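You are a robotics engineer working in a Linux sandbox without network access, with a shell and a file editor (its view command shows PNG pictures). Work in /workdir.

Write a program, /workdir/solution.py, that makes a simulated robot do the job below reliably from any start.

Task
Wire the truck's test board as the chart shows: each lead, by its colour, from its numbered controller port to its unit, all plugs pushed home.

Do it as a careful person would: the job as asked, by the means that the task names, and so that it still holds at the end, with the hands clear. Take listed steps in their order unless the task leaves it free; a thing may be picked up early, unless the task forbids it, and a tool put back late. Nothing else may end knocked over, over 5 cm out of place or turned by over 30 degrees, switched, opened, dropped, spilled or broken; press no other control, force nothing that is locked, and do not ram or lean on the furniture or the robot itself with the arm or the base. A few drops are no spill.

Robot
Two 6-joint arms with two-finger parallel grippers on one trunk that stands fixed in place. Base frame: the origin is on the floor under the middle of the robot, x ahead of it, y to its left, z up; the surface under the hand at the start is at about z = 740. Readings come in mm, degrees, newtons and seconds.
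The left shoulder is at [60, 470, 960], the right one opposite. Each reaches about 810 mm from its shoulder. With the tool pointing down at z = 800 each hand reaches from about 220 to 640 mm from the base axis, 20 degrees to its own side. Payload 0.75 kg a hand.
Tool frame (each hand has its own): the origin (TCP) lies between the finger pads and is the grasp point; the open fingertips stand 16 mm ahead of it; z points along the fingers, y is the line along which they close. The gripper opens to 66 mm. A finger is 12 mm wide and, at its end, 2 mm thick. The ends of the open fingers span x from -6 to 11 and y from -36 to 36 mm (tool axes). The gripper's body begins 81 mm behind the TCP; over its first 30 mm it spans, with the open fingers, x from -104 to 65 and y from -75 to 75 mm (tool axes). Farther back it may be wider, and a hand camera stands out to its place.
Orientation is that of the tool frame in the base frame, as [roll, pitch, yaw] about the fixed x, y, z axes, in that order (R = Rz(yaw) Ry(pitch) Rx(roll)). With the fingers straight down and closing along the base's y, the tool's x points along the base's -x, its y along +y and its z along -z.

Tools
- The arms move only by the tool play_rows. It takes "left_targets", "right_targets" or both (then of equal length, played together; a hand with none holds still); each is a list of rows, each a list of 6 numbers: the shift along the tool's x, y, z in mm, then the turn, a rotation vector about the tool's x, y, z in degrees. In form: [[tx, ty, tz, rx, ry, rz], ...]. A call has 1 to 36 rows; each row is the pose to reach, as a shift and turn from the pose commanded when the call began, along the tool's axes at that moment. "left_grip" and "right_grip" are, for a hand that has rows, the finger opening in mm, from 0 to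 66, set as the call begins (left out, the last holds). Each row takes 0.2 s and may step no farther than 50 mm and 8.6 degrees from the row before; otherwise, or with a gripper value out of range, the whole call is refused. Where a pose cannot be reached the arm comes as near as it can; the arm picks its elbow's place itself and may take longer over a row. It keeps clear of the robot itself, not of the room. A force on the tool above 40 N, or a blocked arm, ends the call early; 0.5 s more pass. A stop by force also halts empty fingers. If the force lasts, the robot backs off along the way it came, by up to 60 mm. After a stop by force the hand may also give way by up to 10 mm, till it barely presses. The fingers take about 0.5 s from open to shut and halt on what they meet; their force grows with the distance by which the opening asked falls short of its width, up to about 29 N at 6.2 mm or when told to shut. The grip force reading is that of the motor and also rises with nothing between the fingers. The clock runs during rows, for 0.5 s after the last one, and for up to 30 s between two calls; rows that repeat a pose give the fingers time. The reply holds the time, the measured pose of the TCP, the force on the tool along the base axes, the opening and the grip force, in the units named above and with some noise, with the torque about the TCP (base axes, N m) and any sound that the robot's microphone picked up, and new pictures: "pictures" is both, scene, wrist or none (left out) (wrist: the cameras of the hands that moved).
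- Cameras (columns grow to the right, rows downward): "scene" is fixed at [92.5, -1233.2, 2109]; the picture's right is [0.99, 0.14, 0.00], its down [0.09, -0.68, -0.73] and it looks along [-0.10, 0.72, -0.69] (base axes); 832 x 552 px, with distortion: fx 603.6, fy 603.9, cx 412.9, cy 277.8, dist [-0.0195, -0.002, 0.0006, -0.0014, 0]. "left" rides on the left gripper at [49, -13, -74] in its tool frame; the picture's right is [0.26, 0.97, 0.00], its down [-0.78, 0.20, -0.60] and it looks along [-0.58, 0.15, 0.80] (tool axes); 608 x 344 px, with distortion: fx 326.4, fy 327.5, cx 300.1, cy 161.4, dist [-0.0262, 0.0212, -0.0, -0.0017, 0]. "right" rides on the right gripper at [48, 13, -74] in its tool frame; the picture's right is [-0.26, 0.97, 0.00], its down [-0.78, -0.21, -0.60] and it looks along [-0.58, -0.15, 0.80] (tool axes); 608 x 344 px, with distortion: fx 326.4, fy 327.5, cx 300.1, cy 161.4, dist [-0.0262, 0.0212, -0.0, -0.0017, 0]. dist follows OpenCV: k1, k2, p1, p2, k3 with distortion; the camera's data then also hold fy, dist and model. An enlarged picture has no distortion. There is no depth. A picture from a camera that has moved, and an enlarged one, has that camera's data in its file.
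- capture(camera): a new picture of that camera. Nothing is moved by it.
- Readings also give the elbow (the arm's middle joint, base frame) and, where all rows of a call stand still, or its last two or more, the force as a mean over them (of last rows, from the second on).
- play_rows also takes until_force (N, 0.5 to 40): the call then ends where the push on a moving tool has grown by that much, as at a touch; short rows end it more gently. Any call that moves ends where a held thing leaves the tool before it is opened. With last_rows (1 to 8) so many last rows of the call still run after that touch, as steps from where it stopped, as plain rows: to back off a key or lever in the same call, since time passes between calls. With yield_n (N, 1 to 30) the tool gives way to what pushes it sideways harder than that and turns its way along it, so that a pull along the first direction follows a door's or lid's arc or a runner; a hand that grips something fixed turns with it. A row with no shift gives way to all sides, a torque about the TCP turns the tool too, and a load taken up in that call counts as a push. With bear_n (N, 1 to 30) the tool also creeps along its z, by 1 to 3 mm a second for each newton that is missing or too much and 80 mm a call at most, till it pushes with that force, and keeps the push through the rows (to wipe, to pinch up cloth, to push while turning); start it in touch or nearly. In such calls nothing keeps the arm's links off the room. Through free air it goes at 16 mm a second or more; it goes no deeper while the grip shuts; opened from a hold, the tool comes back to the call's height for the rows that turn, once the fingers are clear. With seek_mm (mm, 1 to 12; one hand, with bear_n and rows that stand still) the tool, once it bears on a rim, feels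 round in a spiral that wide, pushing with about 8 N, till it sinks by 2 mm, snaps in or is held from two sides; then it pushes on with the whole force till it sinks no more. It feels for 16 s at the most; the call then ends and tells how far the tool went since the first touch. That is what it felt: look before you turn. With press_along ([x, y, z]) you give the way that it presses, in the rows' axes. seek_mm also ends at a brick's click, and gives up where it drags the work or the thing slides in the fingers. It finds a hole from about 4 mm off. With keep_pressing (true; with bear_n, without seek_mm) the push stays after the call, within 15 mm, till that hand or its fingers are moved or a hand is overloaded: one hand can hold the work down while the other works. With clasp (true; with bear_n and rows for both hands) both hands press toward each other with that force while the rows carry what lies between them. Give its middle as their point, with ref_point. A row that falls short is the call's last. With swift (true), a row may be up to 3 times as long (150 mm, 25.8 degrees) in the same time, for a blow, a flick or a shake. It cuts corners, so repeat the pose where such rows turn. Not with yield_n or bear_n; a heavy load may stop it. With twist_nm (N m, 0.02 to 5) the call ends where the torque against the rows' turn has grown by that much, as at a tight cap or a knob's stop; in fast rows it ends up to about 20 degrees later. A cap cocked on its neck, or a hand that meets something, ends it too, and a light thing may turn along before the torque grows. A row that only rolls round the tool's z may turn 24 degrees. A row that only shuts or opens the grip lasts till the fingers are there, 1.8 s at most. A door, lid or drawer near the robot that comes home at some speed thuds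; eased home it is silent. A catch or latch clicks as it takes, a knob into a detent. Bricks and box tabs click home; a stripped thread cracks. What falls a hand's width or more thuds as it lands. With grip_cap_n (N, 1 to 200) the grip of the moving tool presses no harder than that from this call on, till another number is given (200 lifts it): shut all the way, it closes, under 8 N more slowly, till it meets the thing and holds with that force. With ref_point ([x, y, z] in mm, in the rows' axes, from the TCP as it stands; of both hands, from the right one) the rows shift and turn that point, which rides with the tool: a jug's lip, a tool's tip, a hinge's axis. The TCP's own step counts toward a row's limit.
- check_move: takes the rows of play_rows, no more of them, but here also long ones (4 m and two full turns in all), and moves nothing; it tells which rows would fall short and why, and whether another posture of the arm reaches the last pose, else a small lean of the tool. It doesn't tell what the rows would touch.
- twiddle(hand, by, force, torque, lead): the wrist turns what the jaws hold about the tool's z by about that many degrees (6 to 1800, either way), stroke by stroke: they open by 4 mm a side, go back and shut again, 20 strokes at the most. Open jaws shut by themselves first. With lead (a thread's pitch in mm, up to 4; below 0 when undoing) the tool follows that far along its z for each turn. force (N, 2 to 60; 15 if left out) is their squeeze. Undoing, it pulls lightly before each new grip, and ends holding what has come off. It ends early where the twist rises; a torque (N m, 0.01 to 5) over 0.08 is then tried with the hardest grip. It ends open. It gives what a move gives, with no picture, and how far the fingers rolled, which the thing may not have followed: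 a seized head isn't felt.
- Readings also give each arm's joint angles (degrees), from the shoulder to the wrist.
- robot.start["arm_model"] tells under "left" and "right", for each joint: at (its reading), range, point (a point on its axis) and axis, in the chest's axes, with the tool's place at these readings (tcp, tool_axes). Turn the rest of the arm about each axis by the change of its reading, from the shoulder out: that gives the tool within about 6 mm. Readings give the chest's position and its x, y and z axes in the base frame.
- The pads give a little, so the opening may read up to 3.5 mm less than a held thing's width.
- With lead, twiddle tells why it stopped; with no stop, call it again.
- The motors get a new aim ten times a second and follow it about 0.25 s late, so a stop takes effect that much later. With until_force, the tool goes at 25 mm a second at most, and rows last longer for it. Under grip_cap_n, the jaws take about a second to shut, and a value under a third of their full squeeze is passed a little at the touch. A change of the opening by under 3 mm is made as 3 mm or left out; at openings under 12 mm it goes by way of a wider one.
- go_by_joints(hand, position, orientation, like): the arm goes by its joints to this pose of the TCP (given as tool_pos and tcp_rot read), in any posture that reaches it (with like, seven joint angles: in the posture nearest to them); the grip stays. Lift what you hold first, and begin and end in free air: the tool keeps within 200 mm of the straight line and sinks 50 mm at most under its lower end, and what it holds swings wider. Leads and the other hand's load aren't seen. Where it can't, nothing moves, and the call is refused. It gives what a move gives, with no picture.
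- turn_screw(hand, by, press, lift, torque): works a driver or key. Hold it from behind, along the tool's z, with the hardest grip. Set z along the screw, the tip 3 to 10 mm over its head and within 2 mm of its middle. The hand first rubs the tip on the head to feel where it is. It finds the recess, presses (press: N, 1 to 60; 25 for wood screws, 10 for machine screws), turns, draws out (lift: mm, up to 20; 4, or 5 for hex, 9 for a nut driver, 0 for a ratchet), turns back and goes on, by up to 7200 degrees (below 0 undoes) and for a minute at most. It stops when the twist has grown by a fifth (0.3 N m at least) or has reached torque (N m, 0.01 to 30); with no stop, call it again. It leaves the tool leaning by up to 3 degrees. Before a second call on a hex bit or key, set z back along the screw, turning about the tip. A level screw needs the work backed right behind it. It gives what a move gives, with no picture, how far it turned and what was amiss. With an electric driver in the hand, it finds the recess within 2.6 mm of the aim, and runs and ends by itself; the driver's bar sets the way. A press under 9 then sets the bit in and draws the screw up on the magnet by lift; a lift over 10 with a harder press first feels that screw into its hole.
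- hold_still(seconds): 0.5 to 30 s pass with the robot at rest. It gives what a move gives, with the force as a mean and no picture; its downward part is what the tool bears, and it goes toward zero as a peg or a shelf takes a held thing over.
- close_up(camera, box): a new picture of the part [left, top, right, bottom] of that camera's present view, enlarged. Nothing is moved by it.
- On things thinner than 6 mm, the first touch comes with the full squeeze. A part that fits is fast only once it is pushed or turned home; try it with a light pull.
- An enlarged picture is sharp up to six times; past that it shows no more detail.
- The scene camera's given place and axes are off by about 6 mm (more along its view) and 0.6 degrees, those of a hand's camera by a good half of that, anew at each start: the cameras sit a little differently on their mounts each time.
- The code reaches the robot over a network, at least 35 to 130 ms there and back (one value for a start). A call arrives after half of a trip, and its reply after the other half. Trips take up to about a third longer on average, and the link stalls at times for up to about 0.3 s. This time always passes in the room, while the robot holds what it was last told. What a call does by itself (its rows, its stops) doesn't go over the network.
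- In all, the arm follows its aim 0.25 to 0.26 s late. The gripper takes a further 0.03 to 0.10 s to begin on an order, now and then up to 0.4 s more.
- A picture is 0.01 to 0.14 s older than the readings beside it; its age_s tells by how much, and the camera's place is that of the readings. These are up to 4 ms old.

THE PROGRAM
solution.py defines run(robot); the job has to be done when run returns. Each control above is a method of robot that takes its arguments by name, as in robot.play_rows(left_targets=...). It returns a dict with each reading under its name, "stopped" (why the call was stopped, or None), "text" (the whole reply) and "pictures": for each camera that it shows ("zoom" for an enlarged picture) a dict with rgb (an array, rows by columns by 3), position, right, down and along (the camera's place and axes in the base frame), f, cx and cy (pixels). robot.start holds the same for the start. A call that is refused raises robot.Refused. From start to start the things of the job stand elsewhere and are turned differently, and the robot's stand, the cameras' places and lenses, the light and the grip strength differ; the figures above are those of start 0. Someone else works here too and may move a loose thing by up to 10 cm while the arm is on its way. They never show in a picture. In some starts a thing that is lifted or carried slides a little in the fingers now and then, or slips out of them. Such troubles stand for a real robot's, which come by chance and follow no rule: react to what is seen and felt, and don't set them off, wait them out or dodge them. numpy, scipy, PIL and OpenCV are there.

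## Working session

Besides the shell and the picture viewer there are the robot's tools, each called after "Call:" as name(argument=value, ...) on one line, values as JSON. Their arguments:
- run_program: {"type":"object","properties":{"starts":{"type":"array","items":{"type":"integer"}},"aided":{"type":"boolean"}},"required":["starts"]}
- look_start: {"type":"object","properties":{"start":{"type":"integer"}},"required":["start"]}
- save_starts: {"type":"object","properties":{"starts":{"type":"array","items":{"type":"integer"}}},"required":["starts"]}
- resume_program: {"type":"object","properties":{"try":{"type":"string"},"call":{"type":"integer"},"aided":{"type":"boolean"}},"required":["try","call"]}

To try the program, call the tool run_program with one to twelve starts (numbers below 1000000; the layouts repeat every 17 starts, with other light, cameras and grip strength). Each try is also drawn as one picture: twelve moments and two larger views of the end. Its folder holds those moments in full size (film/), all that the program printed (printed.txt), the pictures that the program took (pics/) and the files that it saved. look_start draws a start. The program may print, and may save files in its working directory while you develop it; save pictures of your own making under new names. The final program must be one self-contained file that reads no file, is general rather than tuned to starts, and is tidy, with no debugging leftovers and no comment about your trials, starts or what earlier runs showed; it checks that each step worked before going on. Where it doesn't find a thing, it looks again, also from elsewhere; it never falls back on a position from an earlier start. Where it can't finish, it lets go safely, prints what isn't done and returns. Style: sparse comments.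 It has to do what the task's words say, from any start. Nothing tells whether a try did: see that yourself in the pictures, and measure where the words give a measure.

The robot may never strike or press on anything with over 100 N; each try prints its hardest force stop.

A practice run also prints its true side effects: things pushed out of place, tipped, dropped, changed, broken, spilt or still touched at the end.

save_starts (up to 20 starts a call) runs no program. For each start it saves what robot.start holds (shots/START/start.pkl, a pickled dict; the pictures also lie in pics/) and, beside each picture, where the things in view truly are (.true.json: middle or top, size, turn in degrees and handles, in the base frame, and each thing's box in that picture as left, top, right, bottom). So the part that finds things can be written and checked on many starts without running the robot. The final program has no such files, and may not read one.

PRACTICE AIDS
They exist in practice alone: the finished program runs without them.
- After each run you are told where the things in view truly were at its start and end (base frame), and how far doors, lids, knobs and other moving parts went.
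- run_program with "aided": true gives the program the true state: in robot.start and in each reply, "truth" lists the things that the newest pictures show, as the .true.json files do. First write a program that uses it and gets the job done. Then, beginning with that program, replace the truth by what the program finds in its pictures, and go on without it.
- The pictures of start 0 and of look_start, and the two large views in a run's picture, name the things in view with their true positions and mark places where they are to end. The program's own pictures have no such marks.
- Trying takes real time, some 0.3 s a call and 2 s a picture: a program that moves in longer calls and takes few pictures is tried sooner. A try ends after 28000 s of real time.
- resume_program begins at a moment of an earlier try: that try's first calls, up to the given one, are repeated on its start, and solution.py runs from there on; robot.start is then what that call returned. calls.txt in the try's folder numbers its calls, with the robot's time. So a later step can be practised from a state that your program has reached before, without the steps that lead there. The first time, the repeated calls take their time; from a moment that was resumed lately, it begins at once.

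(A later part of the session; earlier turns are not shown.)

```bash
cd /workdir; ls; cat runs/014_start0/log.txt | tail -60; wc -l p*.py dev*.py
```

```text
ba0.py
ba1.py
cal.py
dev.py
dev2.py
e1.py
grid.py
lib0.py
lib1.py
mk.py
old
p1.py
p2.py
p3.py
p4.py
p5.py
p6.py
pics
plot.py
runs
shots
sol.py
solution.py
start0
t.py
v
vw.py
[57 v19] move True l [438. 206. 766.] err [ -3.1   2.6 -10.2]
[58 v20] in_hand [ 4.22 -0.28 14.77] slant 20.3 gap 10.8 0.61/66 0.29/22 0.23/26
[58 v20] take True
[59 v20] move True l [435. 209. 834.] err [-2.2  1.3 -6.2]
[60 v20] carry True [  57.   48.   88. -129.   34.  143.]
[61 v20] move True l [532. -51. 818.] err [ 1.1  0.9 -3.4]
[62 v20] watch True [43. 13. 94.  0. 64. -2.]
[63 v21] sight_plug d [-3.13  1.92 -1.93] [ 0.82  6.56 -1.79] tip [0.16 2.13 8.74] 0.66/126 0.78/57 true [548.0, -50.0, 805.0] tilt 7
[64 v21] move True l [537. -54. 814.] err [ 1.   2.3 -2.3]
[65 v21] move True l [537. -54. 809.] err [ 0.4  0.4 -1.5]
[66 v21] press 3 err [-0.1  -0.06  4.26] F [0.52, 0.93, 7.35] 10.8
[67 v22] sight_plug d [-2.32 -1.5  -0.05] [ 0.3  -1.8   0.77] tip [-2.82 -1.78 -0.04] 0.68/132 0.81/54 true [549.0, -53.0, 793.0] tilt 1
[68 v22] move True l [537. -54. 815.] err [-0.7  0.9 -8.5]
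[69 v22] move True l [539. -52. 811.] err [-0.3  0.2 -0.4]
[70 v22] move True l [539. -52. 806.] err [-0.5  0.6  0.1]
[71 v22] press 3 err [ 0.37 -1.31  8.58] F [-9.22, 9.61, 15.4] 10.8
[72 v23] sight_plug d [1.68 1.36 0.02] [-0.15  1.57 -1.07] tip [2.99 0.4  0.04] 0.65/126 0.83/53 true [552.0, -53.0, 796.0] tilt 3
[73 v23] move True l [539. -53. 817.] err [-1.1  1.8 -3.1]
[74 v23] move True l [538. -53. 813.] err [ 0.1  0.9 -1.5]
[75 v23] move True l [538. -53. 808.] err [ 0.4 -0.5 -0.2]
[76 v23] press 3 err [ 0.38 -0.82  4.45] F [-2.5, 1.68, 8.0] 10.8
[77 v24] sight_plug d [-2.23 -1.24 -0.03] [ 0.36 -2.75 -0.98] tip [-2.   -1.5  -0.01] 0.67/130 0.77/47 true [550.0, -54.0, 793.0] tilt 2
[78 v24] move True l [538. -54. 814.] err [ -2.    1.7 -10.8]
[79 v24] move True l [539. -52. 810.] err [0.1 0.3 0.6]
[80 v24] move True l [539. -52. 805.] err [-0.5 -0.4  1. ]
[81 v24] press 3 err [ 0.62 -2.2   9.37] F [-7.06, 8.23, 14.13] 10.8
[82 v25] sight_plug d [2.63 1.42 0.06] [-0.11  2.11  0.77] tip [ 4.26 -1.06  0.09] 0.67/132 0.76/50 true [553.0, -54.0, 796.0] tilt 4
[83 v25] move True l [540. -54. 816.] err [ 0.6 -0.6  0.1]
[84 v25] move True l [537. -54. 813.] err [0.4 0.  1.1]
[85 v25] move True l [537. -54. 808.] err [-0.1 -1.9  1.2]
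[86 v25] press 3 err [-0.05 -2.05  6.91] F [-4.18, 4.96, 10.07] 10.8
[87 v26] sight_plug d [-0.42 -0.39  0.01] [-0.14 -1.06  1.27] tip [-0.5  -3.01  0.02] 0.64/124 0.83/53 true [550.0, -55.0, 795.0] tilt 1
[88 v26] move True l [537. -56. 817.] err [1.1 0.  1. ]
[89 v26] move True l [539. -56. 813.] err [ 0.8 -1.1  2.5]
[90 v26] move True l [539. -56. 808.] err [ 0.2 -0.8  2. ]
[91 v26] press 3 err [-0.05 -0.56  6.86] F [-8.62, 8.25, 13.03] 10.8
[92 v27] sight_plug d [0.23 0.36 0.01] [ 0.04 -2.61 -0.3 ] tip [ 1.57 -1.88  0.03] 0.63/122 0.81/48 true [552.0, -56.0, 796.0] tilt 2
[93 v27] move True l [539. -56. 816.] err [-0.2  1.1  1.8]
[94 v27] move True l [538. -51. 812.] err [1.  0.  2.5]
[95 v27] move True l [538. -51. 807.] err [-0.2  0.3 -0. ]
[96 v27] press 3 err [-1.32 -2.27  4.53] F [-2.59, 4.35, 10.06] 10.8
[97 v28] sight_plug d [-2.2  -1.71 -0.06] [ 0.99 -0.19 -1.48] tip [-1.79 -1.31 -0.05] 0.67/131 0.81/54 true [550.0, -53.0, 793.0] tilt 2
[98 v28] move True l [537. -53. 814.] err [ -1.4   0.6 -11.1]
[99 v28] move True l [539. -51. 810.] err [ 0.9 -1.2  7. ]
[100 v28] move True l [539. -51. 805.] err [1.2 0.5 0.9]
[101 v28] press 3 err [ 1.56 -0.41  9.32] F [-6.21, 5.82, 14.07] 10.8
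[101 v28] enter none
Traceback (most recent call last):
  File "solution.py", line 1309, in run
    _run(robot)
    ~~~~^^^^^^^
  File "solution.py", line 1211, in run
    Job(robot).work()
    ~~~~~~~~~~~~~~~^^
  File "solution.py", line 1205, in work
    self.wire(moves[0])
    ~~~~~~~~~^^^^^^^^^^
  File "solution.py", line 1191, in wire
    raise RuntimeError('stuck')
RuntimeError: stuck
  143 p1.py
  182 p2.py
  219 p3.py
  148 p4.py
  203 p5.py
  316 p6.py
    9 plot.py
   65 dev.py
   34 dev2.py
 1319 total
```

```bash
cd /workdir; cat p1.py p2.py
```

```text
"""Wires the truck's test board as its chart shows.

One hand takes a plug off the table and stands it over its socket, the other hand's camera
lines it up, and the plug is pushed home. Units: mm, degrees, newtons.
"""
import itertools
from collections import namedtuple

import cv2
import numpy as np
from numpy.linalg import inv, norm

# ---------------------------------------------------------------- geometry

UP = np.array([0., 0., 1.])


def turn(vector):
    return cv2.Rodrigues(np.radians(np.asarray(vector, float)))[0]


def turn_of(rotation):
    return np.degrees(cv2.Rodrigues(np.ascontiguousarray(rotation))[0].ravel())


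def frame(position=(0, 0, 0), rotation=np.eye(3)):
    pose = np.eye(4)
    pose[:3, :3], pose[:3, 3] = rotation, position
    return pose


def flat(x, y, z, yaw):
    return frame((x, y, z), turn((0, 0, yaw)))


def nudge(x):
    return frame(x[:3], turn(x[3:]))


def shifted(pose, shift):
    return frame(shift) @ pose


def difference(a, b):
    """Shift and turn from pose a to pose b, along the axes of a."""
    return np.r_[(b[:3, 3] - a[:3, 3]) @ a[:3, :3], turn_of(a[:3, :3].T @ b[:3, :3])]


def place(pose, points):
    return np.asarray(points) @ pose[:3, :3].T + pose[:3, 3]


def heading(vector):
    return np.degrees(np.arctan2(vector[1], vector[0]))


def wrap(angle):
    return (angle + 180) % 360 - 180


def pointing(azimuth, tilt):
    """Tool axes with the fingers tilted from straight down toward an azimuth."""
    return turn((0, 0, azimuth)) @ turn((0, -tilt, 0)) @ np.diag([-1., 1., -1.])


def estimate(residuals, sigma, start=None, rounds=5, outlier=1.):
    """Robust least squares with a zero-mean prior. Gives the estimate and its covariance."""
    prior = 1 / np.square(sigma, dtype=float)
    x = np.zeros(len(prior)) if start is None else start
    for _ in range(rounds):
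        r = residuals(x)
        slope = np.column_stack([(residuals(x + d) - r) / .02 for d in np.eye(len(x)) * .02])
        weighted = slope.T / (1 + (r / outlier) ** 2)
        covariance = inv(weighted @ slope + np.diag(prior))
        x = x - covariance @ (weighted @ r + prior * x)
    return x, covariance


# ---------------------------------------------------------------- shapes of the things

Solid = namedtuple('Solid', 'points colour')


def block(low, high, bevel=0.):
    middle, half = np.add(low, high) / 2, np.subtract(high, low) / 2
    return np.array([middle + np.array(sign) * (half - bevel + bevel * axis)
                     for sign in itertools.product((-1, 1), repeat=3) for axis in np.eye(3)])


def lathe(*rings):
    angles = np.radians(np.arange(0, 360, 20))
    return np.array([(x, r * np.cos(a), r * np.sin(a)) for x, r in rings for a in angles])


LEAD_COLOURS = ('red', 'orange', 'yellow', 'blue')
HUES = {'red': (-18, 12, .5), 'orange': (14, 39, .63), 'yellow': (42, 68, .48),
        'green': (100, 170, .3), 'blue': (200, 238, .45), 'purple': (245, 300, .28)}

# Board frame: x away from the robot, y to its left, z up from the table.
UNITS = {'blue': 215, 'green': 130, 'red': -130, 'purple': -215}
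SOCKETS = {**{port: np.array([-20, 90 - 36 * port, 36.1]) for port in (1, 2, 3, 4)},
           **{colour: np.array([-30, y, 34.1]) for colour, y in UNITS.items()}}
BOARD = [Solid(block((-56.5, -74.7, 12.3), (1.7, 74.7, 36.1), 1), 'dark'),
         Solid(block((23.8, -36.6, 12.3), (56.7, 36.6, 30.4), 1), 'green'),
         Solid(block((16.6, -237.2, 12.3), (60.4, -192.7, 35.1), 1), 'dark'),
         *(Solid(block((-59.4, y - 25.4, 12.3), (-15.1, y + 25.4, 34.1), 1), colour)
           for colour, y in UNITS.items())]
PLATE = ((-75, -260, 0), (75, 260, 12.3))
RING_RADIUS = 3.7
BACK_ROW = ((8, -250, 0), (70, 250, 60))
CHART_ROOM = ((150, -600, 0), (500, 600, 280))

# Plug frame: origin in the middle of the body, x along the pin.
BODY = block((-10, -6, -6), (10, 6, 6), .9)
BOOT = lathe((-10, 4.2), (-19, 2.8))
PIN = lathe((10, 2.7), (18.5, 2.7), (20, 1.5))


def plug_shape(colour):
    return [Solid(BODY, colour), Solid(BOOT, colour), Solid(PIN, None)]


def held(slant):
    """Pose in the tool frame of a plug taken with the fingers slanted toward its pin."""
    return frame((5, 0, 13), turn((0, -slant, 0)) @ np.diag([1., -1., -1.]))


def upright(socket, azimuth):
    """Pose on the board of a plug that was pushed home by a hand pointing along an azimuth."""
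    axes = np.array([[0., 0., -1.], [0., -1., 0.], [-1., 0., 0.]])
    return frame(SOCKETS[socket] + 10 * UP, turn((0, 0, azimuth)) @ axes)


# A finger's cross-sections in the tool frame: z, x from and to, y from and to beyond the gap.
FINGER = np.array([(16, -.7, 9.2, 0, 1.8), (-22.4, -14.15, 17, 3.65, 18.4), (-54, -25, 33, 6, 24)])


def finger(side, gap, levels=FINGER[:, 0]):
    sections = [[np.interp(-z, -FINGER[:, 0], column) for column in FINGER.T] for z in levels]
    return np.array([(x, side * (gap / 2 + y), z) for z, x0, x1, y0, y1 in sections
                     for x in (x0, (x0 + x1) / 2, x1) for y in (y0, y1)])


# ---------------------------------------------------------------- pictures

Fit = namedtuple('Fit', 'x pose covariance support count')


class View:
    """An undistorted picture with the pose of its camera."""

    def __init__(self, picture):
        self.rgb, self.f = picture['rgb'], picture['f']
        self.centre = np.array([picture['cx'], picture['cy']])
        axes = np.column_stack([picture['right'], picture['down'], picture['along']])
        self.pose = frame(picture['position'], turn(turn_of(axes)))
        if np.any(picture.get('dist', 0)):
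            ideal = np.array([[self.f, 0, picture['cx']], [0, self.f, picture['cy']], [0, 0, 1]])
            lens = ideal.copy()
            lens[1, 1] = picture['fy']
            self.rgb = cv2.undistort(self.rgb, lens, np.array(picture['dist']), None, ideal)
        soft = cv2.GaussianBlur(self.rgb.astype(np.float32), (0, 0), .8)
        self.tone = np.sqrt(soft + 4)
        hue, strength, light = cv2.split(cv2.cvtColor(soft / 255, cv2.COLOR_RGB2HSV))
        self.masks = {name: ((hue - low) % 360 < high - low) & (strength > least) & (light > .1)
                      for name, (low, high, least) in HUES.items()}
        self.masks['dark'] = (light < .5) & ((strength < .4) | (light < .15))
        self.masks[None] = np.ones(hue.shape, bool)
        self.size = np.array(hue.shape[::-1])
        self.blockers = []

    @property
    def eye(self):
        return self.pose[:3, 3]

    def displace(self, motion):
        self.pose = motion @ self.pose
        self.blockers = [place(motion, points) for points in self.blockers]

    def depth(self, points):
        return (points - self.eye) @ self.pose[:3, 2]

    def pixel(self, points):
        local = (points - self.eye) @ self.pose[:3, :3]
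        return local[..., :2] / np.maximum(local[..., 2:], 1) * self.f + self.centre

    def on_level(self, pixel, z):
        """Where the ray through a pixel meets a level plane, or None."""
        ray = self.pose[:3, :3] @ np.r_[(pixel - self.centre) / self.f, 1]
        return self.eye + ray * (z - self.eye[2]) / ray[2] if ray[2] < -.15 else None

    def inside(self, pixels, margin=0):
        return np.all((pixels >= margin) & (pixels <= self.size - 1 - margin), axis=-1)

    @staticmethod
    def sample(image, pixels):
        grid = pixels.reshape(-1, pixels.shape[-2], 2).astype(np.float32)
        values = cv2.remap(image.astype(np.float32), grid, None, cv2.INTER_LINEAR,
                           borderMode=cv2.BORDER_REPLICATE)
        return values.reshape(pixels.shape[:-1] + image.shape[2:])

    def paint(self, shapes):
        """Numbers each pixel by the last of these convex shapes that covers it."""
        canvas = np.zeros(self.size[::-1], np.uint8)
        for number, points in enumerate(shapes, 1):
            if self.depth(points).min() > 5:
                hull = cv2.convexHull((self.pixel(points) * 8).round().astype(np.int32))
                cv2.fillConvexPoly(canvas, hull, number, shift=3)
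        return canvas

    def outline(self, solids, pose, step):
        """Points on the solids' visible silhouettes, with their outward normals and colours."""
        solids = sorted(solids, key=lambda s: -norm(place(pose, s.points.mean(0)) - self.eye))
        shapes = [place(pose, s.points) for s in solids]
        canvas = self.paint(shapes + self.blockers)
        points, normals, colours = [], [], []
        for number, (solid, shape) in enumerate(zip(solids, shapes), 1):
            if self.depth(shape).min() <= 5:
                continue
            pixels = self.pixel(shape)
            hull = cv2.convexHull(pixels.astype(np.float32), returnPoints=False).ravel()
            for a, b in zip(hull, np.roll(hull, -1)):
                edge = pixels[b] - pixels[a]
                count = int(norm(shape[b] - shape[a]) / step + .5)
                if count == 0 or norm(edge) < 2:
                    continue
                normal = np.array([edge[1], -edge[0]]) / norm(edge)
                part = (np.arange(count)[:, None] + .5) / count
                line = solid.points[a] + part * (solid.points[b] - solid.points[a])
                at = self.pixel(place(pose, line))
                line, at = line[self.inside(at, 5)], at[self.inside(at, 5)]
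                within, beyond = ((at + d * normal).round().astype(int) for d in (-1.5, 2.5))
                seen = ((canvas[within[:, 1], within[:, 0]] == number)
                        & (canvas[beyond[:, 1], beyond[:, 0]] < number))
                points += list(line[seen])
                normals += [normal] * seen.sum()
                colours += [solid.colour] * seen.sum()
        return np.reshape(points, (-1, 3)), np.reshape(normals, (-1, 2)), colours

    def edge_strength(self, pixels, normals, colours):
        """How much each of the pixels (a row for each normal) looks like the rim of its colour."""
        across = normals[:, None]
        step = self.sample(self.tone, pixels + across) - self.sample(self.tone, pixels - across)
        strength = np.minimum(norm(step, axis=-1), 6 + norm(step, axis=-1) / 10)
        for colour in set(colours) - {None}:
            rows = np.array([c == colour for c in colours])
            mask, at, out = self.masks[colour], pixels[rows], 2.5 * across[rows]
            strength[rows] *= self.sample(mask, at - out) * (1 - .5 * self.sample(mask, at + out))
        return strength * self.inside(pixels, 3)

    def find_edges(self, pixels, normals, colours, reach):
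        offsets = np.arange(-reach - .5, reach + .75, .5)
        lines = pixels[:, None] + offsets[:, None] * normals[:, None]
        strength = self.edge_strength(lines, normals, colours)
        best = (strength * (1 - .4 * (offsets / reach) ** 2))[:, 1:-1].argmax(1) + 1
        before, peak, after = (strength[np.arange(len(best)), best + k] for k in (-1, 0, 1))
        fine = np.clip((before - after) / np.minimum(before - 2 * peak + after, -1e-6), -2, 2)
        return pixels + (offsets[best] + fine / 4)[:, None] * normals, peak > .7

    def find_ring(self, pose, socket):
        """The pixel of a socket's light ring, looked for near its expected place."""
        spot = place(pose, socket)
        steps = np.arange(-11, 11.1, .25)
        patch = np.stack(np.meshgrid(steps, steps, [0.], indexing='ij'), -1)[:, :, 0]
        pixels = self.pixel(place(pose, socket + patch))
        if not self.inside(pixels).all() or self.f * (self.eye - spot)[2] < .4 * self.depth(spot) ** 2:
            return None
        radius = norm(patch, axis=-1)[20:-20, 20:-20]
        ring = np.exp(-.5 * ((radius - RING_RADIUS) / .55) ** 2).astype(np.float32)
        score = cv2.matchTemplate(self.sample(self.rgb.min(2), pixels), ring, cv2.TM_CCOEFF_NORMED)
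        score = cv2.resize(score, None, fx=5, fy=5, interpolation=cv2.INTER_CUBIC)
        shift = (np.array(np.unravel_index(score.argmax(), score.shape)) - 2) / 20 - 5
        return self.pixel(place(pose, socket + np.r_[shift, 0])) if score.max() > .55 else None

    def best_shift(self, solids, pose, step, reach):
        """The picture shift, up to reach pixels, that lays the solids' outline best on edges."""
        points, normals, colours = self.outline(solids, pose, step)
        if len(points) == 0:
            return np.zeros(2)
        steps = np.arange(-reach, reach + .1, 1.5)
        shifts = np.stack(np.meshgrid(steps, steps), -1).reshape(-1, 2)
        pixels = self.pixel(place(pose, points))[:, None] + shifts
        score = np.minimum(self.edge_strength(pixels, normals, colours), 2.5).sum(0)
        return shifts[(score * (1 - .15 * (norm(shifts, axis=1) / reach) ** 2)).argmax()]

    def fit(self, solids, where, sigma, step, reaches, search=0, rings=()):
        """Finds the x that lays the solids, at the pose where(x), on the picture's edges."""
        x = np.zeros(len(sigma))
        shift = self.best_shift(solids, where(x), step, search) if search else 0
        for reach in reaches:
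            pose = where(x)
            points, normals, colours = self.outline(solids, pose, step)
            if len(points) < 12:
                return Fit(x, pose, None, 0., 0)
            edges, found = self.find_edges(self.pixel(place(pose, points)) + shift,
                                           normals, colours, reach)
            marks = [(ring, self.find_ring(pose, ring)) for ring in rings if reach < 8]
            marks = [mark for mark in marks if mark[1] is not None]
            shift = 0

            def residuals(x):
                pose = where(x)
                off = ((self.pixel(place(pose, points)) - edges) * normals).sum(1)[found]
                return np.concatenate([off] + [self.pixel(place(pose, ring)) - at
                                               for ring, at in marks for _ in range(6)])

            x, covariance = estimate(residuals, sigma, x, outlier=max(.8, reach / 3))
        tolerance = 1 + .3 * self.f / self.depth(place(pose, points)).mean()
        count = int((np.abs(residuals(x)[:found.sum()]) < tolerance).sum())
        return Fit(x, where(x), covariance, count / len(points), count)

    def about_camera(self, pose):
        return lambda x: self.pose @ nudge(x) @ inv(self.pose) @ pose

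    def blobs(self, mask, least_area):
        _, _, stats, centres = cv2.connectedComponentsWithStats(mask.astype(np.uint8))
        order = np.argsort(-stats[1:, 4]) + 1
        return [(centres[i], stats[i]) for i in order if stats[i, 4] >= least_area]


def opened(mask, size):
    kernel = cv2.getStructuringElement(cv2.MORPH_ELLIPSE, (int(size) | 1,) * 2)
    return cv2.morphologyEx(mask.astype(np.uint8), cv2.MORPH_OPEN, kernel) > 0
```

```bash
cd /workdir; cat p3.py p4.py
```

```text
# ---------------------------------------------------------------- the arms

UPPER_ARM, FOREARM, HAND, ELBOW_BEND = 305.85, 300., 199.7, 11.23
LIMITS = np.array([(-175, 175), (-104, 70), (2, 178), (-175, 175), (10, 126), (-175, 175)], float)
TOOL_AXES = np.array([[0., 0., 1.], [0., 1., 0.], [-1., 0., 0.]])
STIFFNESS = np.array([2, 3.7, 5, 2, 2.5, .4])  # N m per degree


class Link:
    """The robot, with its latest readings."""

    def __init__(self, robot):
        self.robot, self.readings = robot, robot.start

    def call(self, tool, **arguments):
        reply = getattr(self.robot, tool)(**arguments)
        if 'left_tool_pos' in reply:
            self.readings = reply
        return reply


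class Arm:
    """One arm. Joint angles q are true ones: the motors' readings plus calibrated offsets."""

    def __init__(self, link, name):
        self.link, self.name, self.side = link, name, 1 if name == 'left' else -1
        self.shoulder = np.array([60., 470. * self.side, 960.])
        axes = np.column_stack([(.2562 * self.side, .9666, 0), (-.7758, .2057 * self.side, -.5965),
                                (-.5766, .1528 * self.side, .8026)])
        self.given_mount = frame((48.65, -13 * self.side, -73.3 + .6 * self.side), turn(turn_of(axes)))
        self.mount, self.offsets = self.given_mount, np.zeros(6)
        # Where each joint comes to rest beyond its command, after moving down or up its range.
        self.lag = np.array([[.17, 2.5, .8, .3, .3, .2], [-.17, .25, -.1, -.2, -.3, -.2]])
        self.command = self.q

    def chain(self, q):
        """Elbow, wrist and tool pose."""
        base = turn((0, 0, -self.side * q[0]))
        elbow = self.shoulder + base @ turn((0, q[1] + ELBOW_BEND, 0))[:, 2] * UPPER_ARM
        forearm = base @ turn((0, q[1] + q[2] - 90, 0))
        wrist = elbow + forearm[:, 0] * FOREARM
        axes = (forearm @ turn((-self.side * q[3], 0, 0)) @ turn((0, q[4], 0))
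                @ turn((-self.side * q[5], 0, 0)) @ TOOL_AXES)
        return elbow, wrist, frame(wrist + axes[:, 2] * HAND, axes)

    def forward(self, q):
        return self.chain(q)[2]

    def inverse(self, pose):
        wrist = pose[:3, 3] - pose[:3, 2] * HAND - self.shoulder
        span = np.clip(norm(wrist), 50, UPPER_ARM + FOREARM - .1)

        def corner(a, b, opposite):
            return np.degrees(np.arccos((a * a + b * b - opposite ** 2) / (2 * a * b)))

        lift = heading((wrist[2], norm(wrist[:2]))) - corner(UPPER_ARM, span, FOREARM)
        bend = 180 - corner(UPPER_ARM, FOREARM, span)
        forearm = turn((0, 0, heading(wrist))) @ turn((0, lift + bend - 90, 0))
        m = forearm.T @ pose[:3, :3] @ TOOL_AXES.T
        return np.array([-self.side * heading(wrist), lift - ELBOW_BEND, bend + ELBOW_BEND,
                         -self.side * heading((-m[2, 0], m[1, 0])),
                         heading((m[0, 0], norm(m[1:, 0]))),
                         -self.side * heading((m[0, 2], m[0, 1]))])

    def strain(self, q):
        """A cost that grows toward the joints' limits and toward a stretched arm."""
        read = q - self.offsets
        room = np.minimum(read - LIMITS[:, 0], LIMITS[:, 1] - read)
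        room[2] = min(room[2], (q[2] - ELBOW_BEND - 18) / 2)
        return np.inf if room.min() < 2 else np.sum(np.maximum(0, 1 - room / 16) ** 2) * 3

    def spheres(self, q, gap):
        """Rows of x, y, z and radius that cover the arm; those of the fingers have no radius."""
        elbow, wrist, pose = self.chain(q)
        tips = np.vstack([finger(side, gap, (16, 9, 2, -6, -14, -22, -32, -43, -54, -68))
                          for side in (1, -1)])
        body = np.array([(55, -13 * self.side, -81, 16), (-90, 0, -112, 33), (-50, 0, -135, 22),
                         *((0, y, -95, 25) for y in range(-60, 61, 20)),
                         *((0, 0, z, 35) for z in (-130, -165, -200))], float)
        links = np.vstack([np.linspace(wrist, elbow, 7)[1:], np.linspace(elbow, self.shoulder, 6)[1:]])
        return np.vstack([np.c_[place(pose, tips), np.zeros(len(tips))],
                          np.c_[place(pose, body[:, :3]), body[:, 3]],
                          np.c_[links, np.full(len(links), 38)]])

    def reading(self, name):
        return self.link.readings[f'{self.name}_{name}']

    @property
    def q(self):
        roll, pitch, yaw = self.reading('tcp_rot')
        axes = turn((0, 0, yaw)) @ turn((0, pitch, 0)) @ turn((roll, 0, 0))
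        fine = self.inverse(frame(self.reading('tool_pos'), axes))
        rough = np.delete(self.reading('joint angles'), 2)
        return (fine if np.abs(fine - rough).max() < .5 else rough) + self.offsets

    @property
    def pose(self):
        return self.forward(self.q)

    @property
    def gap(self):
        return self.reading('finger_gap')

    def view(self, target=None, zoom=1):
        """A picture from the hand's camera; with a zoom, of the part around a target."""
        if zoom > 1:
            whole = self.link.robot.start['pictures'][self.name]
            size = np.array(whole['rgb'].shape[1::-1])
            local = place(inv(self.pose @ self.mount), target)
            middle = local[:2] / local[2] * whole['f'] + (whole['cx'], whole['cy'])
            corner = np.clip(middle - size / zoom / 2, 0, size - size / zoom)
            box = np.r_[corner, corner + size / zoom].tolist()
            view = View(self.link.call('close_up', camera=self.name, box=box)['pictures']['zoom'])
        else:
            view = View(self.link.call('capture', camera=self.name)['pictures'][self.name])
        view.tool = self.pose
        given = self.forward(self.q - self.offsets) @ self.given_mount
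        view.pose = view.tool @ self.mount @ inv(given) @ view.pose
        view.blockers = [place(view.tool, finger(side, self.gap)) for side in (1, -1)]
        return view

    def aimed(self, target, azimuth, tilt, distance):
        """Joint angles at which the camera looks at a target."""
        axes = pointing(azimuth, tilt)
        return self.inverse(frame(target - axes @ place(self.mount, (0, 0, distance)), axes))

    def line(self, start, pose):
        """Joint angles along a straight line of the tool, or None where it can't be followed."""
        first = self.forward(start)
        step = difference(first, pose)
        count = 1 + int(max(norm(step[:3]) / 8, norm(step[3:]) / 3))
        path = np.array([start] + [self.inverse(first @ nudge(step * (i + 1) / count))
                                   for i in range(count)])
        jumps = np.abs(np.diff(path, axis=0)).max() > 30
        return None if jumps or self.strain(path[-1]) == np.inf else path

    def swing(self, start, end, rise=0):
        """A path on which the wrist joints turn evenly while the tool keeps near a straight line."""
        a, b = self.forward(start)[:3, 3], self.forward(end)[:3, 3]
        path = np.linspace(start, end, 17)
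        for q, t in zip(path[1:-1], np.linspace(0, 1, 17)[1:-1]):
            goal = a + (b - a) * t + UP * rise * min(1, 1.5 * np.sin(np.pi * t))
            q[:3] += estimate(lambda x: self.forward(q + np.r_[x, 0, 0, 0])[:3, 3] - goal,
                              [.5] * 3, rounds=2, outlier=1e4)[0]
        return path

    def play(self, commands, grip=None):
        """Plays commanded joint angles as rows. Gives the last reply."""
        for first in range(0, len(commands), 36):
            origin = self.forward(self.command)
            batch = commands[first:first + 36]
            rows = [difference(origin, self.forward(c)).tolist() for c in batch]
            grips = {} if grip is None else {f'{self.name}_grip': grip}
            reply = self.link.call('play_rows', **{f'{self.name}_targets': rows}, **grips)
            self.command = batch[-1]
            if reply['stopped']:
                self.command = self.q - self.offsets - self.lag.mean(0)
                break
        return reply

    def follow(self, path, grip=None, pace=22):
        """Follows a path of joint angles, leading each joint by its lag. True if it arrived."""
        poses = [self.forward(q) for q in path]
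        steps = np.array([difference(a, b) for a, b in zip(poses, poses[1:])])
        effort = np.r_[0, np.cumsum(np.max([norm(steps[:, :3], axis=1) / pace,
                                            norm(steps[:, 3:], axis=1) / 5,
                                            np.abs(np.diff(path, axis=0)).max(1) / 7], axis=0) + 1e-6)]
        marks = np.linspace(0, effort[-1], int(effort[-1]) + 2)
        marks = np.insert(marks, -1, marks[-1] - marks[1] / 4)
        path = np.column_stack([np.interp(marks, effort, joint) for joint in np.transpose(path)])
        lag, commands = path[0] - self.offsets - self.command, []
        for before, q in zip(path, path[1:]):
            wanted = np.where(q > before, self.lag[1], self.lag[0])
            lag = np.where(np.abs(q - before) > .004, lag + np.clip(wanted - lag, -1.4, 1.4), lag)
            commands.append(q - self.offsets - lag)
        if self.play(commands + commands[-1:], grip)['stopped']:
            return False
        error = self.q - path[-1]
        for joint, travel in enumerate(path[-1] - path[-3]):
            if abs(travel) > .15 and abs(error[joint]) < 1.5:
                self.lag[int(travel > 0), joint] += error[joint] / 2
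        return np.abs(error).max() < 5

    def move(self, pose, grip=None, pace=22):
        path = self.line(self.q, pose)
        return path is not None and self.follow(path, grip, pace)

    def grip(self, gap):
        return self.play([self.command] * 4, gap)

    def press(self, pose, force):
        """Aims at a pose with a downward push, led by each joint's give under that push."""
        q = self.inverse(pose)
        height = self.forward(q)[2, 3]
        lever = np.array([self.forward(q + d)[2, 3] - height for d in np.eye(6)]) / np.radians(1000)
        lag = np.where(lever < 0, self.lag[1], self.lag[0])
        lag = np.where(np.abs(lever) > .03, lag, self.q - self.offsets - self.command)
        command = q - self.offsets - lag - lever * force / STIFFNESS
        return self.play(list(np.linspace(self.command, command, 4)[1:]) + [command] * 2)

    def relax(self):
        command = self.q - self.offsets - self.lag.mean(0)
        self.play(list(np.linspace(self.command, command, 4)[1:]))

    def anchor(self):
        """Commands the present place outright, so that later rows start from a known pose."""
        command = self.q - self.offsets - self.lag.mean(0)
        pose = self.forward(command)
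        angles = [heading((pose[2, 2], pose[2, 1])), -np.degrees(np.arcsin(pose[2, 0])),
                  heading(pose[:2, 0])]
        try:
            self.link.call('go_by_joints', hand=self.name, position=pose[:3, 3].tolist(),
                           orientation=[float(a) for a in angles],
                           like=np.insert(command, 2, 0).tolist())
            self.command = command
        except self.link.robot.Refused:
            pass


# ---------------------------------------------------------------- finding things in a picture

Plug = namedtuple('Plug', 'colour pose score')


def fit_fingers(view, arm):
    """The shift and turn of the camera on its mount, from the outline of the fingertips."""
    tips = [Solid(finger(side, arm.gap, FINGER[:2, 0]), 'dark') for side in (1, -1)]
    blockers, view.blockers = view.blockers, []
    fits = [view.fit(tips, lambda x: view.pose @ inv(arm.given_mount @ nudge(x + (0, 0, z, 0, 0, 0))),
                     (3, 3, 6, .4, .4, .4), 1.5, (12, 7, 4, 3), search=24) for z in (-7, 0, 7)]
    view.blockers = blockers
    best = max(fits, key=lambda fit: fit.count)
    return best._replace(x=difference(arm.given_mount, inv(best.pose) @ view.pose))


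def fit_board(view, guess, spread, free, search=21):
    return view.fit(BOARD, view.about_camera(guess), np.array([3, 3, 4, .6, .6, .6]) * spread, 3,
                    (12, 7, 5, 3, 3), search=search, rings=[SOCKETS[socket] for socket in free])


def board_guesses(view, level):
    """Poses of the board that would explain two or more coloured patches as its units."""
    patches = []
    for colour in UNITS:
        patches.append([None])
        for centre, stats in view.blobs(opened(view.masks[colour], view.f / 50), 150)[:5]:
            spot = view.on_level(centre, level + 26)
            if spot is not None and 700 < stats[4] * (view.depth(spot) / view.f) ** 2 < 6000:
                patches[-1].append((centre, spot))
    guesses = []
    for choice in itertools.product(*patches):
        pairs = [((-36, y, 26), *patch) for y, patch in zip(UNITS.values(), choice) if patch]
        if len(pairs) < 2:
            continue
        model, pixels, spots = map(np.array, zip(*pairs))
        yaw = wrap(heading(spots[0] - spots[-1]) - 90)
        if abs(yaw) > 45 or abs(norm(spots[0] - spots[-1]) / norm(model[0] - model[-1]) - 1) > .3:
            continue
        rough = flat(*(spots.mean(0) - turn((0, 0, yaw)) @ model.mean(0)), yaw)

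        def where(x):
            return view.about_camera(rough @ flat(x[0], x[1], 0, x[2]))(x[3:])

        def misses(x):
            return (view.pixel(place(where(x), model)) - pixels).ravel() / 3

        x, _ = estimate(misses, (200, 200, 30, 8, 8, 8, 3, 3, 3), outlier=100)
        guesses.append((np.sum(misses(x) ** 2) + np.sum((x[6:] / 3) ** 2) - 10 * len(pairs), where(x)))
    return [pose for _, pose in sorted(guesses, key=lambda guess: guess[0])[:4]]


def find_board(view, level, guess=None, free=SOCKETS):
    def good(fit):
        return fit.support > .5 and fit.count > 50

    if guess is not None:
        fit = fit_board(view, guess, 2, free)
        if good(fit):
            return fit
    fits = [fit_board(view, pose, 4, free) for pose in board_guesses(view, level)]
    return max(filter(good, fits), key=lambda fit: fit.count, default=None)


def plug_score(view, colour, pose):
    """How well a plug and the start of its cable at this pose match the colour in a picture."""
    middle = view.pixel(pose[:3, 3])
    scale = view.f / view.depth(pose[:3, 3])
    low = np.maximum(middle - 45 * scale, 0).astype(int)
    mask = view.masks[colour][low[1]:int(middle[1] + 45 * scale), low[0]:int(middle[0] + 45 * scale)]

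    def share(*shapes, without=0):
        canvas = np.zeros(mask.shape, np.uint8)
        for points in shapes:
            corners = (view.pixel(place(pose, points)) - low) * 8
            cv2.fillConvexPoly(canvas, cv2.convexHull(corners.astype(np.int32)), 1, shift=3)
        canvas &= np.uint8(1) - without
        return canvas, (mask & (canvas > 0)).sum() / max(canvas.sum(), 1)

    body, filled = share(BODY, BOOT)
    _, spilt = share(block((-22, -12, -6), (24, 12, 6)), without=body)
    _, cable = share(block((-32, -7, -4), (-21, 7, 2)), without=body)
    return filled - 2 * spilt + min(cable, .15) - .15


def find_plugs(view, level, hidden, colours=LEAD_COLOURS):
    """The plugs that lie on a level surface, leaving out the pixels of some shapes."""
    free = view.paint(hidden + view.blockers) == 0
    plugs = []
    for colour in colours:
        width = cv2.distanceTransform((view.masks[colour] & free).astype(np.uint8), cv2.DIST_L2, 5)
        rows, columns = np.nonzero((width == cv2.dilate(width, np.ones((11, 11)))) & (width > 2.5))
        taken = []
        for row, column in sorted(zip(rows, columns), key=lambda at: -width[at])[:60]:
            spot = view.on_level(np.array([column, row]), level + 6)
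            if spot is None or any(norm(spot - other) < 12 for other in taken):
                continue
            scale = view.f / view.depth(spot)
            if not 4.2 < width[row, column] / scale < 11.5:
                continue
            taken.append(spot)
            rough = max((flat(*spot, yaw) @ frame((along, 0, 0))
                         for yaw in range(0, 360, 15) for along in (-3, 2, 7)),
                        key=lambda pose: plug_score(view, colour, pose))
            fit = view.fit(plug_shape(colour), lambda x: rough @ flat(*x), (5, 5, 1, 12), 1.5,
                           (max(3, 4 * scale), max(3, 2 * scale), 2))
            score = plug_score(view, colour, fit.pose)
            if score > .5 and view.inside(view.pixel(place(fit.pose, BODY)), 2).all():
                plugs.append(Plug(colour, fit.pose, score))
    return plugs


def cable_points(view, colour, level, hidden):
    """Places on a level surface that show a lead's colour in a thin line."""
    mask = view.masks[colour] & (view.paint(hidden + view.blockers) == 0)
    mask &= ~opened(mask, 18 * view.f / (view.eye[2] - level))
    pixels = np.argwhere(mask[::2, ::2])[:, ::-1] * 2
    spots = [view.on_level(pixel, level + 2) for pixel in pixels]
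    return np.reshape([spot for spot in spots if spot is not None], (-1, 3))


def read_chart(view, board):
    """{lead colour: (port, unit colour)} from the chart's rows, or None where it isn't plain."""
    across, up = np.meshgrid(np.arange(350., -350, -1), np.arange(380., -80, -1))
    pixels = view.pixel(place(board, np.dstack([170 + .4 * up, across, up])))
    seen = view.inside(pixels) & (view.sample(view.paint(view.blockers), pixels) == 0)
    masks = {colour: (view.sample(view.masks[colour], pixels) > .5) & seen for colour in HUES}
    solid = {colour: opened(~opened(~masks[colour], 27), 19) for colour in UNITS}
    choices = [[(colour, centre, stats) for centre, stats in view.blobs(solid[colour], 700)[:3]]
               for colour in UNITS]
    for tiles in itertools.product(*choices):
        tiles = sorted(tiles, key=lambda tile: tile[1][1])
        steps = np.diff([centre for _, centre, _ in tiles], axis=0)
        if np.abs(steps - steps.mean(0)).max() > 18 or not 25 < steps[:, 1].mean() < 80:
            continue
        wiring = {}
        for port, (unit, (_, row), stats) in enumerate(tiles, 1):
            half = steps[:, 1].mean() * .42
            band = np.s_[int(row - half):int(row + half), max(0, stats[0] - 45):max(0, stats[0] - 5)]
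            lengths = {colour: masks[colour][band].any(0).sum() for colour in LEAD_COLOURS}
            lead = max(lengths, key=lengths.get)
            if lengths[lead] > 25 and sum(lengths.values()) < 1.4 * lengths[lead]:
                wiring[lead] = (port, unit)
        if len(wiring) == len(LEAD_COLOURS):
            return wiring
    return None
```

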